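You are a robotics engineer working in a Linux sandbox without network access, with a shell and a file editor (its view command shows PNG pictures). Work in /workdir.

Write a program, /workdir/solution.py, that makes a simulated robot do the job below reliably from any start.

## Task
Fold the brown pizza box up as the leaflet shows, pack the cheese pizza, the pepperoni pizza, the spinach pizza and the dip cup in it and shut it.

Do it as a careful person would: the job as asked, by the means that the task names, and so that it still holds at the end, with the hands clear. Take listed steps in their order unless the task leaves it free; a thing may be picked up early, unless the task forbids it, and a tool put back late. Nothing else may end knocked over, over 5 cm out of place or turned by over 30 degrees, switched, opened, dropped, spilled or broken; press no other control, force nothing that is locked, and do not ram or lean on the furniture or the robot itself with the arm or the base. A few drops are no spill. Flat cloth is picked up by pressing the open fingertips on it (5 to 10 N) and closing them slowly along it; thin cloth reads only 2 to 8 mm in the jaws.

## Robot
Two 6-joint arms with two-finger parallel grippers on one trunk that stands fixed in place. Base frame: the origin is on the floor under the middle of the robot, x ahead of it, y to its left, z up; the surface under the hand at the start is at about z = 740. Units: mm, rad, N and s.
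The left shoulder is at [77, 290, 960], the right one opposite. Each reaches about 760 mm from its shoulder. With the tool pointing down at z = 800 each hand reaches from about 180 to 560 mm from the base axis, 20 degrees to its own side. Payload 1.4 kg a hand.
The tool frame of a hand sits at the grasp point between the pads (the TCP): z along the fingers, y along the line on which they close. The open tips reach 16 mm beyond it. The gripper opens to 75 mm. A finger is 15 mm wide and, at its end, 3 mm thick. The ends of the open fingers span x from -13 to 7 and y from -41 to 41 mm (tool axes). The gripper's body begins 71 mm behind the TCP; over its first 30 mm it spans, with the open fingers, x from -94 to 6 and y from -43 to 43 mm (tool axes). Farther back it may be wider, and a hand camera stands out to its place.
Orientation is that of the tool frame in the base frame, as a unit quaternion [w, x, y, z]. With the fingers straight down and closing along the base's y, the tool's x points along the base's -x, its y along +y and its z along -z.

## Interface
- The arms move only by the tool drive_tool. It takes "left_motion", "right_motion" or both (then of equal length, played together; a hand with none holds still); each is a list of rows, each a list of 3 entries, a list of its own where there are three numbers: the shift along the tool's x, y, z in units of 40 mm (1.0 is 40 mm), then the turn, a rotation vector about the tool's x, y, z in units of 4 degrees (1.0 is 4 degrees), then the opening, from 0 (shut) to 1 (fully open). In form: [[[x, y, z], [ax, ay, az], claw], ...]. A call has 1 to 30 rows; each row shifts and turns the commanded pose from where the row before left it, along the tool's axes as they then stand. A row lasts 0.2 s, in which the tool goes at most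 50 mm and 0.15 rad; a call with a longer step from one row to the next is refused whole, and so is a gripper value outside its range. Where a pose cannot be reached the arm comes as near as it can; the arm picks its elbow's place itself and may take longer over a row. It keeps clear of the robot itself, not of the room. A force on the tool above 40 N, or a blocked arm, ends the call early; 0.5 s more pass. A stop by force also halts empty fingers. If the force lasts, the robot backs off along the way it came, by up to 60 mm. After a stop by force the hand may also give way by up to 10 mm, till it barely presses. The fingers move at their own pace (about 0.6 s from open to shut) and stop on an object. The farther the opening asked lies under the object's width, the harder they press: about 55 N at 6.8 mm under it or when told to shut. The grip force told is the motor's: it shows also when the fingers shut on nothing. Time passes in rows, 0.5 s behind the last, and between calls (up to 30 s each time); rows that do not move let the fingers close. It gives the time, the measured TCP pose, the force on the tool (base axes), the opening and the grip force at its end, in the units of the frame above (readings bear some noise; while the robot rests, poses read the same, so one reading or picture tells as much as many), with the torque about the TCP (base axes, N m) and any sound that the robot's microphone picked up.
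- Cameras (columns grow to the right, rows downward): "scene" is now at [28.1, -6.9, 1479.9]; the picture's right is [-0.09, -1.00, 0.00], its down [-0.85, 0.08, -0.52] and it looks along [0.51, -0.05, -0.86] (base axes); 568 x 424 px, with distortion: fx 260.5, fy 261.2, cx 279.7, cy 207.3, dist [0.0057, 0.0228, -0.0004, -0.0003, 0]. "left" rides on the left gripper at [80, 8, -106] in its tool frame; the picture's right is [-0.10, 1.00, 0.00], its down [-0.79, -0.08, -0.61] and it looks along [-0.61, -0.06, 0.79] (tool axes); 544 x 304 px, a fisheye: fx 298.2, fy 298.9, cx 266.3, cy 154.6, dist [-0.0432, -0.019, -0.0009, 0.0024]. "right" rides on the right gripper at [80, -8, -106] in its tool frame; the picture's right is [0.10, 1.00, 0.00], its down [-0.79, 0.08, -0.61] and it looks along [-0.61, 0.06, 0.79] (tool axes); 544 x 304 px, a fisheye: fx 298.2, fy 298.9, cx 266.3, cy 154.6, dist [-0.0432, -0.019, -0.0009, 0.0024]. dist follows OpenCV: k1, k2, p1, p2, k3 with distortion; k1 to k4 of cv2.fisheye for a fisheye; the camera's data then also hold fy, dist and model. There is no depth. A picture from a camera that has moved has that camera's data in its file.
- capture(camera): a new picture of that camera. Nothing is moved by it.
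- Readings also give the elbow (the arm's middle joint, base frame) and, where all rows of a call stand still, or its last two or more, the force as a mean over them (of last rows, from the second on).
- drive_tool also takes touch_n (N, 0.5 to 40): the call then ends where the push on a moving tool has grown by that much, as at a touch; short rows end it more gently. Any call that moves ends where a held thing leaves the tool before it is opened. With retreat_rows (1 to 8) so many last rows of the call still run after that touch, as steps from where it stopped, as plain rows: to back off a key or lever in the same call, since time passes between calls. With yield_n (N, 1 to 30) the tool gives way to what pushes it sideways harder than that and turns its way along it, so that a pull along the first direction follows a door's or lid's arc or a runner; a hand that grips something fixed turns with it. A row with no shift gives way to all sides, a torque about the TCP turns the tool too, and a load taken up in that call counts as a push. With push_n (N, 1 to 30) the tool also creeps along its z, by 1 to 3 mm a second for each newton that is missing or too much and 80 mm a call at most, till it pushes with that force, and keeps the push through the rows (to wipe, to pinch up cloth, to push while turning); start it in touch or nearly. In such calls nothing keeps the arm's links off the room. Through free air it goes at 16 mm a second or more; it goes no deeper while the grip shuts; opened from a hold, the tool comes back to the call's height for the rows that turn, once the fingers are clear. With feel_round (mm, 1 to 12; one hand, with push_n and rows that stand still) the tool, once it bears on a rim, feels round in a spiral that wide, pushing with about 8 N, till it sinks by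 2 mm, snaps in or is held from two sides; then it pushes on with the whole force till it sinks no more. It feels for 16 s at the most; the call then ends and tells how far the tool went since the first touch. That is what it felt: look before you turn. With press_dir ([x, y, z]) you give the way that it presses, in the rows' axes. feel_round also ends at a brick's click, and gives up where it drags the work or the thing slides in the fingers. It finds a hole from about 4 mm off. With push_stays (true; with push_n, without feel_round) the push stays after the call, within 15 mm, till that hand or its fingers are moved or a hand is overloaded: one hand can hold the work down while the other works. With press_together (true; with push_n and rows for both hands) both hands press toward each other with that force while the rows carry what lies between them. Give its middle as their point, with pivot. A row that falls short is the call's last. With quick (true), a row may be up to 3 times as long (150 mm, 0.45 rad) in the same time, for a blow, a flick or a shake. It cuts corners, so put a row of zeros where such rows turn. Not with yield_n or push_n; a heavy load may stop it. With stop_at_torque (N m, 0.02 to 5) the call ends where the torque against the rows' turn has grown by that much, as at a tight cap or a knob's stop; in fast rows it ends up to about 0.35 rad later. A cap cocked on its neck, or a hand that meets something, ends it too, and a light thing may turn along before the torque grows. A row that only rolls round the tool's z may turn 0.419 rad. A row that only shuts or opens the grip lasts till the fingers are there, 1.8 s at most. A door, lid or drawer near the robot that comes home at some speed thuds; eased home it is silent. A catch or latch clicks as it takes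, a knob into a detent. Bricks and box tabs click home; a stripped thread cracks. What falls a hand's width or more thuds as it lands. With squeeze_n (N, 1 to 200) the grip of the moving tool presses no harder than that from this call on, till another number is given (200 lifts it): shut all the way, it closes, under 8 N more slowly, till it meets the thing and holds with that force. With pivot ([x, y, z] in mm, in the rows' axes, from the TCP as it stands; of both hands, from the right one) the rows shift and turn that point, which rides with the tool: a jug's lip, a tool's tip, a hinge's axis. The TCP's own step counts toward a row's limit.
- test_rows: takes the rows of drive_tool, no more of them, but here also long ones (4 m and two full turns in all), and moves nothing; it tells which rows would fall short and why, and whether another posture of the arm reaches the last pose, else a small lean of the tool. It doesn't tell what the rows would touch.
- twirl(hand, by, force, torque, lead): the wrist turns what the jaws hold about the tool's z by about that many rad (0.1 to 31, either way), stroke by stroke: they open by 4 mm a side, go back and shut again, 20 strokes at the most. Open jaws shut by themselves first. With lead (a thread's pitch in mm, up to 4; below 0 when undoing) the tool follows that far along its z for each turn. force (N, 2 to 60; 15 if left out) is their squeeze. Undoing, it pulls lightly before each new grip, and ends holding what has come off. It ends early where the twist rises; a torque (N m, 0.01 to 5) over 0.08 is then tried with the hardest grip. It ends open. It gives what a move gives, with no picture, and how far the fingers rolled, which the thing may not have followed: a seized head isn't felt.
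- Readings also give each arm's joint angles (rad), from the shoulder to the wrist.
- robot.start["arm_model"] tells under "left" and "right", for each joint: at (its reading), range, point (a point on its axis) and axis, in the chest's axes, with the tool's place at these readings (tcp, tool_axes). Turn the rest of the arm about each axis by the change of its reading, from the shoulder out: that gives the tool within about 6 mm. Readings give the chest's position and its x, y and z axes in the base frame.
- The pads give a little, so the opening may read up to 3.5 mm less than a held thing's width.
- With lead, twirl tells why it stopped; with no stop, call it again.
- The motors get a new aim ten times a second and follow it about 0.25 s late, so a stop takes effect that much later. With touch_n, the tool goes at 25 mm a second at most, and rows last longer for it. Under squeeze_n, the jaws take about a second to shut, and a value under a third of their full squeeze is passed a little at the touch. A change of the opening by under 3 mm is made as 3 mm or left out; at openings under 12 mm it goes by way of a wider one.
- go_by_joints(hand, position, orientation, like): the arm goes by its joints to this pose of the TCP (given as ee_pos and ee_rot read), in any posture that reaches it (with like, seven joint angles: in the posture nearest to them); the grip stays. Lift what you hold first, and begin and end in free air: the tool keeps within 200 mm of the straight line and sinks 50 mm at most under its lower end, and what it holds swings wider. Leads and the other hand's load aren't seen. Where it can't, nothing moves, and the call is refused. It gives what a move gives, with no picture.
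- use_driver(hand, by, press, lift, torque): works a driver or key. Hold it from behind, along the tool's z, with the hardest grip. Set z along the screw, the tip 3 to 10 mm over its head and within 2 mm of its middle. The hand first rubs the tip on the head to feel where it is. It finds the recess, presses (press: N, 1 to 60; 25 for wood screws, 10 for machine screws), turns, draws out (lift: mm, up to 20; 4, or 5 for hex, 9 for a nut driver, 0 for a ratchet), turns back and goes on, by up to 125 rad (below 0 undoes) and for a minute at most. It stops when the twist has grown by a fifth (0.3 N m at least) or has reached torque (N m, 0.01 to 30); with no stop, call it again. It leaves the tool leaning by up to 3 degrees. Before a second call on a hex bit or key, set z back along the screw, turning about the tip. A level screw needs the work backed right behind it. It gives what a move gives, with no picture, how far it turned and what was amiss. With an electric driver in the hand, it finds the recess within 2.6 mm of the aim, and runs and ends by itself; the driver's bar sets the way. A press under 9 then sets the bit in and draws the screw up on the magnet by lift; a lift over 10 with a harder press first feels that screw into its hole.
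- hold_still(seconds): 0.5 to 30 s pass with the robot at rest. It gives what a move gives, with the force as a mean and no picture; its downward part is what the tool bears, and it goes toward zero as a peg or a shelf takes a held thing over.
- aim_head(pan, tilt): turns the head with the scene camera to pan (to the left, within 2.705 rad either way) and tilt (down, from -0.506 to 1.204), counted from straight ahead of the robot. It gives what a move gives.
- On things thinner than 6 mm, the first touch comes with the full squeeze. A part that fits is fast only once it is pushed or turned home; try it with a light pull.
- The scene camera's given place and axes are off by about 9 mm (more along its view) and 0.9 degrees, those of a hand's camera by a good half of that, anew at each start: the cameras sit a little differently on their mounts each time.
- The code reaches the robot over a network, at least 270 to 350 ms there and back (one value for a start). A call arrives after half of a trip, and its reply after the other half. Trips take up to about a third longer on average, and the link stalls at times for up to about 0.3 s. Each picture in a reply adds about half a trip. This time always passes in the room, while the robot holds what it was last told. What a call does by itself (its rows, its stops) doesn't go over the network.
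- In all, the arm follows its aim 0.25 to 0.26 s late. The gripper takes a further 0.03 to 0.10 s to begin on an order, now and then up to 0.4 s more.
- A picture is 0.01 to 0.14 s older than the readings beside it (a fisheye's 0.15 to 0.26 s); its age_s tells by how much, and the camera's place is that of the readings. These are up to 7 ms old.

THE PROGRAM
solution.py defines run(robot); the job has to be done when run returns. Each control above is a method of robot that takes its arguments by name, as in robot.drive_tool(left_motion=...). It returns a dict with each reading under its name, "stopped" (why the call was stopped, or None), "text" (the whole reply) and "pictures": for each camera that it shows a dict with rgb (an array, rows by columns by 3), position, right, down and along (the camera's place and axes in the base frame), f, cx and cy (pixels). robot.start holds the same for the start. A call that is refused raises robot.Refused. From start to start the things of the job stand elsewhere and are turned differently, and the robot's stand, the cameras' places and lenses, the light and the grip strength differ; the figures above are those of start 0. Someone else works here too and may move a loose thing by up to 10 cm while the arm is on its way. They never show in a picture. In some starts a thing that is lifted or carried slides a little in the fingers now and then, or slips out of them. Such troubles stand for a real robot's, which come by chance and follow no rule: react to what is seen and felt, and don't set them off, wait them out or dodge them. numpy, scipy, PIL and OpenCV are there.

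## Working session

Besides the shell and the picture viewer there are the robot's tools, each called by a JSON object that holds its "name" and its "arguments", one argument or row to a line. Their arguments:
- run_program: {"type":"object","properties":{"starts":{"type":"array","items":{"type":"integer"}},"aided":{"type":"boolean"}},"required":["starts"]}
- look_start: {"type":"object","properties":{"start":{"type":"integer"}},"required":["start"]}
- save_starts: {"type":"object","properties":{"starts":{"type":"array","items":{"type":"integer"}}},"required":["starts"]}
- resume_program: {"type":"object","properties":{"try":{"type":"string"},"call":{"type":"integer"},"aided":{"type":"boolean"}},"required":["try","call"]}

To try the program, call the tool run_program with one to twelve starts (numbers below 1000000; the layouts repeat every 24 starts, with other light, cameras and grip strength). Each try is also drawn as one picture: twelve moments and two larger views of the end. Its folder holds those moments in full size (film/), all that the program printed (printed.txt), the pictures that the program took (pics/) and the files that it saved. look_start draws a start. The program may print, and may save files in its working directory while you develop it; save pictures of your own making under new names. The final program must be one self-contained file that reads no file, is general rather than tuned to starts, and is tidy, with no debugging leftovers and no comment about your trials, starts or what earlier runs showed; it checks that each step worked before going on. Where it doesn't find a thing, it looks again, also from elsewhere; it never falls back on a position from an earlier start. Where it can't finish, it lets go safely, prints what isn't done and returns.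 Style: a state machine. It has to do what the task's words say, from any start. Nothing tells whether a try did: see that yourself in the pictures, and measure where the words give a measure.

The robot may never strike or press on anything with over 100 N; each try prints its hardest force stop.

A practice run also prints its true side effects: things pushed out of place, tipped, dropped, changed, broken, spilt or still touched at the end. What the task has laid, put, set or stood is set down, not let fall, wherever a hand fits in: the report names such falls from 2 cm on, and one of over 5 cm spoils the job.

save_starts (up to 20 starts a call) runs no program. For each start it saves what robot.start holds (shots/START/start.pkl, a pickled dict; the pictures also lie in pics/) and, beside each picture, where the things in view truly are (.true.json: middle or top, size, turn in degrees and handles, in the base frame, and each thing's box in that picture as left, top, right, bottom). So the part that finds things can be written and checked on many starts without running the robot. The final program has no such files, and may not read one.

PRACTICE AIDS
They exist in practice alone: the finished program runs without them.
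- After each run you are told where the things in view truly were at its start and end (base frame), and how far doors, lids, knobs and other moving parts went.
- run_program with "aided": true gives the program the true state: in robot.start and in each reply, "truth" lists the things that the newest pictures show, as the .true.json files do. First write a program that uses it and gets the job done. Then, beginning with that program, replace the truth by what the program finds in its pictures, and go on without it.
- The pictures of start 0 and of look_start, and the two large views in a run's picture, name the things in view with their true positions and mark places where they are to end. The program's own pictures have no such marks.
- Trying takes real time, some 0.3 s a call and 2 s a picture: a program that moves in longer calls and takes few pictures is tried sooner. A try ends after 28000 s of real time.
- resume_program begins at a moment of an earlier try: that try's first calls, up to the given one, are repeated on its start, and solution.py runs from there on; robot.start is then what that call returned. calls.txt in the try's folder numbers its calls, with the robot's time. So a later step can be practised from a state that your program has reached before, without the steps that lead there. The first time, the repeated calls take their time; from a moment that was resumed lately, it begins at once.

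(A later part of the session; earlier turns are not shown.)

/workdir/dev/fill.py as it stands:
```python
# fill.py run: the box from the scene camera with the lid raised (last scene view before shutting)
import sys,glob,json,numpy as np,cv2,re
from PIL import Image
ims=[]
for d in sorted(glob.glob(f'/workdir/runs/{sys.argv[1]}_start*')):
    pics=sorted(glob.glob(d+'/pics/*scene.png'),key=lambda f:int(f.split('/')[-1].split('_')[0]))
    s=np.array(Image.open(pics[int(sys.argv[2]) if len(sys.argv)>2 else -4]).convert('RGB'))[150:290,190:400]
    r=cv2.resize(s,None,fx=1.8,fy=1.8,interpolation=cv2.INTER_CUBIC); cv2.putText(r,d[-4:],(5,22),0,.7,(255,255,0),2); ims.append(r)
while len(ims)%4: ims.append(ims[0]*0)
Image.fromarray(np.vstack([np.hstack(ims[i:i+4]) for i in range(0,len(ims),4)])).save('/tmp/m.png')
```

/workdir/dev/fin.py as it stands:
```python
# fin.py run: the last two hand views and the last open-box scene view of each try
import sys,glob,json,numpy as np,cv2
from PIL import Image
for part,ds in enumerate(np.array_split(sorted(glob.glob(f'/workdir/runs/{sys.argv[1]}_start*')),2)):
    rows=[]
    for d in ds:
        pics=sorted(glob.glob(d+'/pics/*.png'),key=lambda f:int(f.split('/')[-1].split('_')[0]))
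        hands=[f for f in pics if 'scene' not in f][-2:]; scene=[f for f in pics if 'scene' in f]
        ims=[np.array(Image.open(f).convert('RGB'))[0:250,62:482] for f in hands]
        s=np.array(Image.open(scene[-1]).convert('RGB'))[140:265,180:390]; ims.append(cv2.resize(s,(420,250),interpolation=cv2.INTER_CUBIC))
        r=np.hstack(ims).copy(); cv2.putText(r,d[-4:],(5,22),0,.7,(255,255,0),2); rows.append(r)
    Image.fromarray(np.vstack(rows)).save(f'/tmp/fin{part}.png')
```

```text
truly, parts that move: brown pizza box lid flap turns from 90 (shut) to 0 (open) degrees: 0 at the start, 0 to 114.9 on the way, 85.3 at the end; brown pizza box left lid wing turns from 90 (shut) to 0 (open) degrees: 0 at the start, -1.6 to 154.4 on the way, 92.1 at the end; brown pizza box lid turns from 90 (shut) to 0 (open) degrees: -0 at the start, -1.5 to 94.4 on the way, 94.4 at the end; brown pizza box right lid wing turns from 90 (shut) to 0 (open) degrees: 0 at the start, 0 to 164.5 on the way, 98.3 at the end; brown pizza box left front ear turns from 90 (shut) to 0 (open) degrees: -0 at the start, -72.3 to 147.4 on the way, 89.6 at the end; brown pizza box left back ear turns from 90 (shut) to 0 (open) degrees: 0 at the start, -72.2 to 148.3 on the way, 89.4 at the end; brown pizza box back wall turns from 90 (shut) to 0 (open) degrees: -0 at the start, -0.8 to 90.6 on the way, 87.5 at the end; brown pizza box right side turns from 90 (shut) to 0 (open) degrees: 0 at the start, 0 to 158.7 on the way, 91.5 at the end
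make_fold: a move ended early: stopped in row 6 (left hand): the force on the tool passed its limit at 40 N (the readings are from after the stop); the commanded pose is now the measured one
The box is folded, packed and shut.

start 9610: the program ran to its end; ended at 2474 s after 809 calls; force stops 0; side effects: none; picture: runs/109_start9610/film.png
truly, at the start (base frame, mm): brown pizza box middle [379.0, -66.0, 741.0], turned 11.0 degrees; cheese pizza middle [440.0, 418.0, 760.0], turned 7.0 degrees; brown pizza box inside top [379.0, -64.0, 743.0], turned 11.0 degrees; pepperoni pizza middle [405.0, -429.0, 760.0], turned -26.0 degrees; spinach pizza middle [429.0, 517.0, 760.0], turned 87.0 degrees; dip cup middle [496.0, -388.0, 762.0], turned -66.0 degrees; brown pizza box front wall middle [402.0, -184.0, 741.0], turned to -0.0 degrees (shut 90.0, open 0.0); brown pizza box wall top middle [408.0, -211.0, 741.0], turned to -0.0 degrees (shut 90.0, open 0.0); brown pizza box left front ear middle [289.0, -208.0, 741.0], turned to -0.0 degrees (shut 90.0, open 0.0); serving board middle [435.0, 467.0, 746.0], turned 7.0 degrees; brown pizza box inner wall middle [413.0, -237.0, 741.0], turned to 0.0 degrees (shut 90.0, open 0.0); brown pizza box left side middle [265.0, -88.0, 741.0], turned to 0.0 degrees (shut 90.0, open 0.0); brown pizza box right front ear middle [516.0, -163.0, 741.0], turned to -0.0 degrees (shut 90.0, open 0.0); brown pizza box right side middle [492.0, -43.0, 741.0], turned to 0.0 degrees (shut 90.0, open 0.0); brown pizza box lid flap middle [312.0, 275.0, 741.0], turned to 0.0 degrees (shut 90.0, open 0.0); brown pizza box back wall middle [356.0, 53.0, 741.0], turned to -0.0 degrees (shut 90.0, open 0.0)
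truly, at the end (base frame, mm): brown pizza box middle [389.0, -98.0, 741.0], turned -1.0 degrees; cheese pizza middle [347.0, -56.0, 751.0], turned -50.0 degrees; brown pizza box inside top [389.0, -96.0, 743.0], turned -1.0 degrees; pepperoni pizza middle [345.0, -139.0, 751.0], turned 38.0 degrees; spinach pizza middle [426.0, -58.0, 751.0], turned -78.0 degrees; dip cup middle [426.0, -139.0, 753.0], turned 73.0 degrees; serving board middle [435.0, 467.0, 746.0], turned 7.0 degrees; serving board middle [450.0, -409.0, 746.0], turned -66.0 degrees; brown pizza box wall top middle [387.0, -192.0, 789.0], turned to 94.3 degrees (shut 90.0, open 0.0); brown pizza box front wall middle [387.0, -195.0, 766.0], turned to 89.4 degrees (shut 90.0, open 0.0); brown pizza box inner wall middle [387.0, -188.0, 765.0], turned to 84.8 degrees (shut 90.0, open 0.0); brown pizza box lid flap middle [387.0, -183.0, 768.0], turned to 86.4 degrees (shut 90.0, open 0.0)
truly, parts that move: brown pizza box front wall turns from 90 (shut) to 0 (open) degrees: -0 at the start, -0.4 to 90.7 on the way, 89.4 at the end; brown pizza box wall top turns from 90 (shut) to 0 (open) degrees: -0 at the start, -0 to 98.4 on the way, 94.3 at the end; brown pizza box left front ear turns from 90 (shut) to 0 (open) degrees: -0 at the start, -22.3 to 148.9 on the way, 89.6 at the end; brown pizza box inner wall turns from 90 (shut) to 0 (open) degrees: 0 at the start, 0 to 110.4 on the way, 84.8 at the end; brown pizza box left side turns from 90 (shut) to 0 (open) degrees: 0 at the start, 0 to 144.1 on the way, 89.7 at the end; brown pizza box right front ear turns from 90 (shut) to 0 (open) degrees: -0 at the start, -55.6 to 152 on the way, 89.6 at the end; brown pizza box right side turns from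 90 (shut) to 0 (open) degrees: 0 at the start, 0 to 153.8 on the way, 89.7 at the end; brown pizza box lid flap turns from 90 (shut) to 0 (open) degrees: 0 at the start, 0 to 107.1 on the way, 86.4 at the end
make_fold: the finger has slipped off the card
The box is folded, packed and shut.

start 9611: the program ran to its end; ended at 2253 s after 730 calls; force stops 0; side effects: none; picture: runs/109_start9611/film.png
truly, at the start (base frame, mm): brown pizza box middle [413.0, -70.0, 741.0], turned 4.0 degrees; cheese pizza middle [599.0, 459.0, 760.0], turned 46.0 degrees; brown pizza box inside top [413.0, -68.0, 743.0], turned 4.0 degrees; pepperoni pizza middle [579.0, -386.0, 760.0], turned 114.0 degrees; spinach pizza middle [527.0, 529.0, 760.0], turned 126.0 degrees; dip cup middle [483.0, -358.0, 762.0], turned 74.0 degrees; brown pizza box lid flap middle [391.0, 277.0, 741.0], turned to 0.0 degrees (shut 90.0, open 0.0); brown pizza box left front ear middle [306.0, -200.0, 741.0], turned to -0.0 degrees (shut 90.0, open 0.0); brown pizza box inner wall middle [425.0, -245.0, 741.0], turned to 0.0 degrees (shut 90.0, open 0.0); serving board middle [531.0, -372.0, 746.0], turned 74.0 degrees; brown pizza box wall top middle [423.0, -218.0, 741.0], turned to -0.0 degrees (shut 90.0, open 0.0); serving board middle [563.0, 494.0, 746.0], turned 46.0 degrees; brown pizza box front wall middle [421.0, -191.0, 741.0], turned to -0.0 degrees (shut 90.0, open 0.0); brown pizza box left lid wing middle [292.0, 162.0, 741.0], turned to 0.0 degrees (shut 90.0, open 0.0); brown pizza box lid middle [398.0, 166.0, 741.0], turned to 0.0 degrees (shut 90.0, open 0.0)
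truly, at the end (base frame, mm): brown pizza box middle [392.0, -92.0, 741.0], turned -1.0 degrees; cheese pizza middle [431.0, -49.0, 751.0], turned 30.0 degrees; brown pizza box inside top [392.0, -90.0, 743.0], turned -1.0 degrees; pepperoni pizza middle [348.0, -129.0, 751.0], turned -100.0 degrees; spinach pizza middle [348.0, -47.0, 751.0], turned 79.0 degrees; dip cup middle [431.0, -130.0, 753.0], turned -149.0 degrees; serving board middle [563.0, 494.0, 746.0], turned 46.0 degrees; serving board middle [531.0, -372.0, 746.0], turned 74.0 degrees; brown pizza box wall top middle [391.0, -185.0, 789.0], turned to 94.5 degrees (shut 90.0, open 0.0); brown pizza box front wall middle [391.0, -188.0, 766.0], turned to 89.4 degrees (shut 90.0, open 0.0); brown pizza box inner wall middle [391.0, -181.0, 765.0], turned to 84.7 degrees (shut 90.0, open 0.0); brown pizza box lid flap middle [391.0, -177.0, 763.0], turned to 85.1 degrees (shut 90.0, open 0.0)
truly, parts that move: brown pizza box lid flap turns from 90 (shut) to 0 (open) degrees: 0 at the start, 0 to 106.6 on the way, 85.1 at the end; brown pizza box left front ear turns from 90 (shut) to 0 (open) degrees: -0 at the start, -53.2 to 148.8 on the way, 89.6 at the end; brown pizza box inner wall turns from 90 (shut) to 0 (open) degrees: 0 at the start, 0 to 110.4 on the way, 84.7 at the end; brown pizza box wall top turns from 90 (shut) to 0 (open) degrees: -0 at the start, -0 to 97.7 on the way, 94.5 at the end; brown pizza box front wall turns from 90 (shut) to 0 (open) degrees: -0 at the start, -0 to 90.6 on the way, 89.4 at the end; brown pizza box left lid wing turns from 90 (shut) to 0 (open) degrees: 0 at the start, 0 to 154.2 on the way, 91.7 at the end; brown pizza box lid turns from 90 (shut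) to 0 (open) degrees: 0 at the start, 0 to 94.6 on the way, 94.6 at the end; brown pizza box back wall turns from 90 (shut) to 0 (open) degrees: -0 at the start, -0.4 to 90.5 on the way, 87.5 at the end
The box is folded, packed and shut.
```

```bash
cd /workdir && cp solution.py clean_109.py && python3 dev/fin.py 109 && python3 dev/fill.py 109; ls -la /tmp/m.png /tmp/fin0.png /tmp/fin1.png; wc -l solution.py
```

```text
-rw-r--r-- 1 agent agent 2453992 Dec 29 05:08 /tmp/fin0.png
-rw-r--r-- 1 agent agent 2384046 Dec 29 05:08 /tmp/fin1.png
-rw-r--r-- 1 agent agent 1227785 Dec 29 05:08 /tmp/m.png
2257 solution.py
```

View /tmp/m.png

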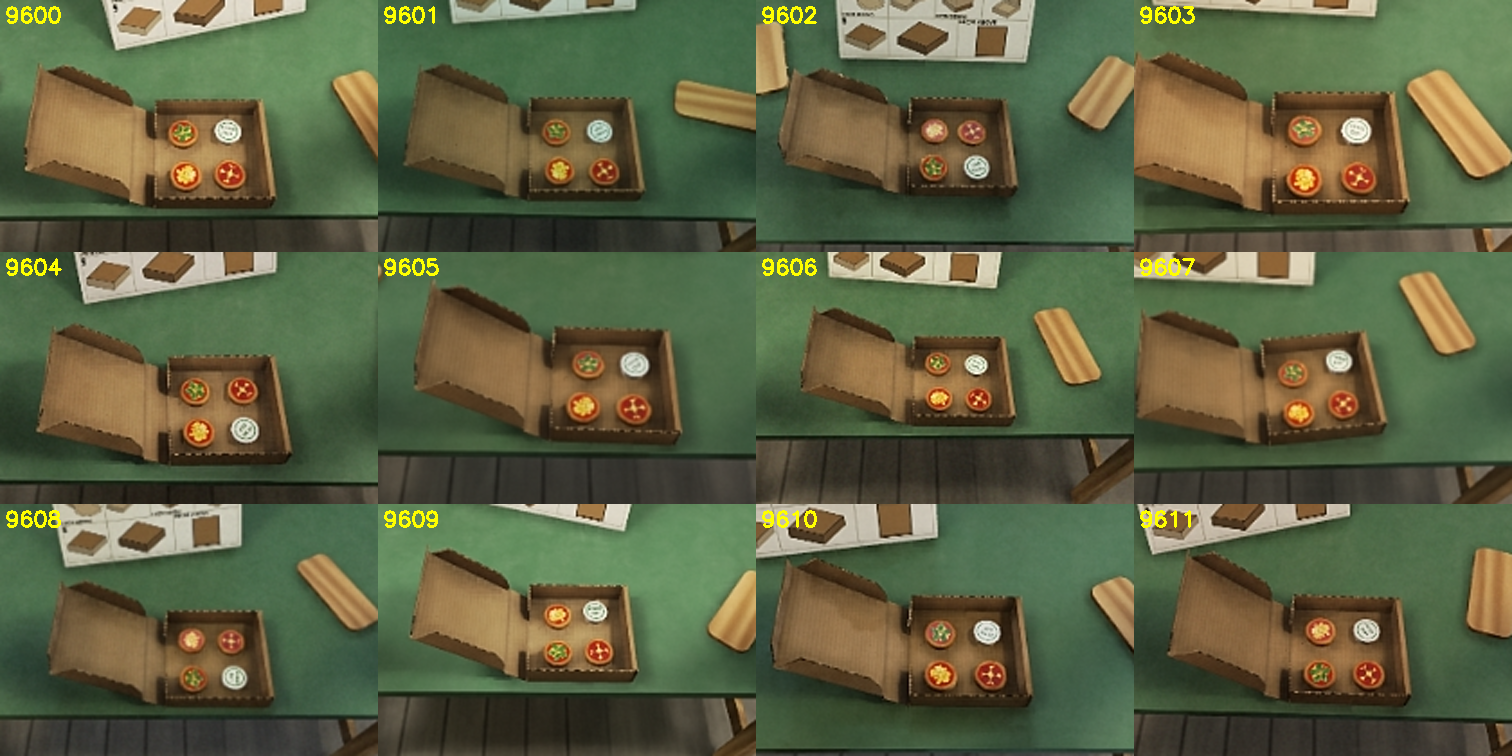

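View /tmp/fin0.png

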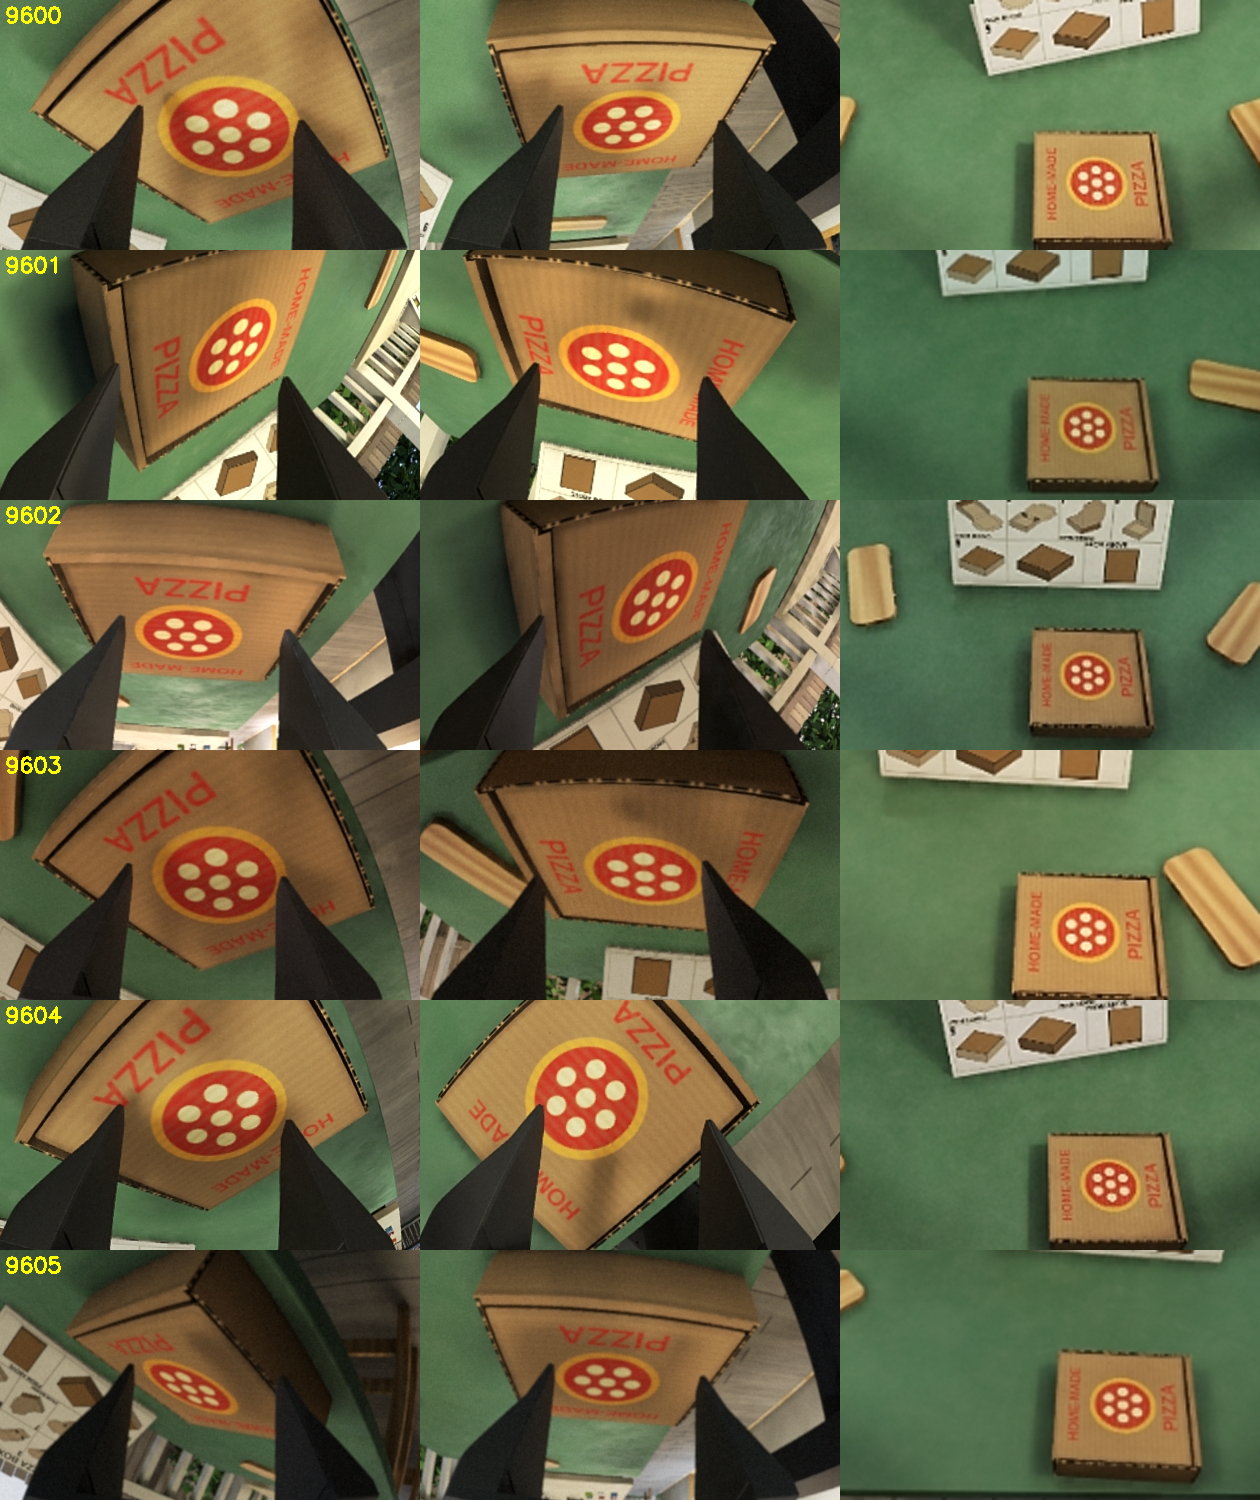

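View /tmp/fin1.png

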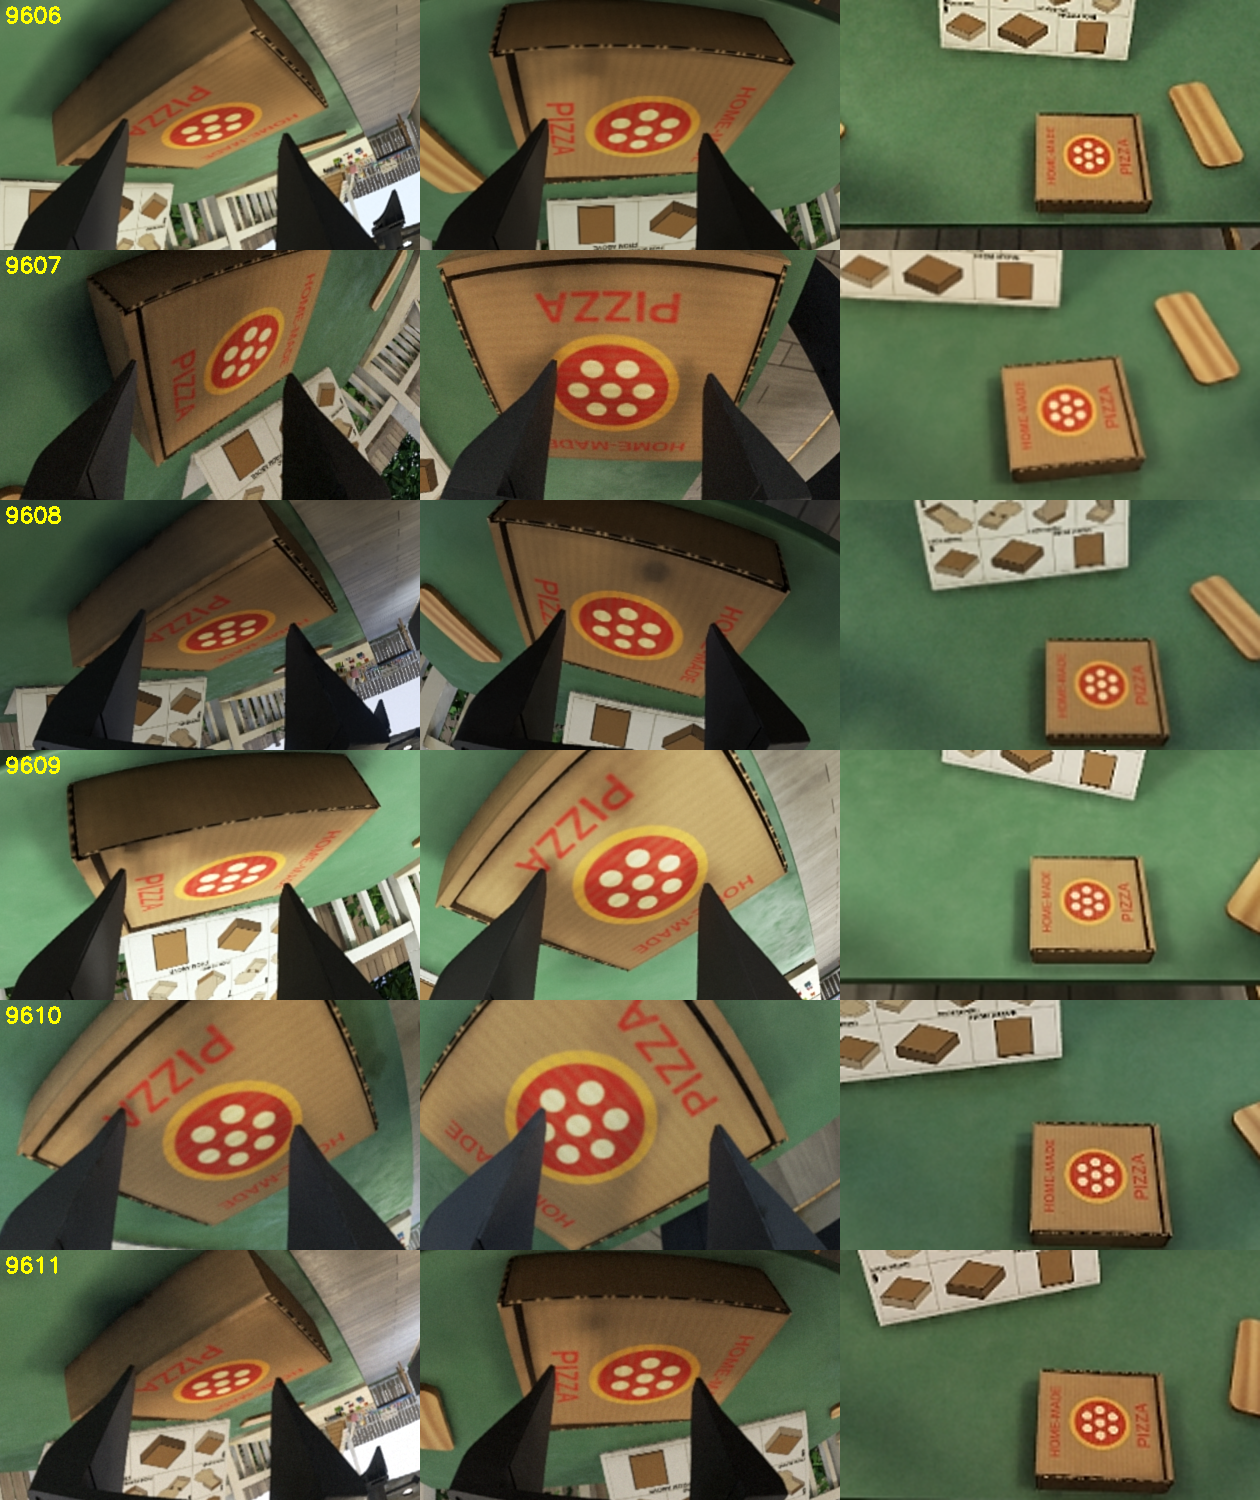

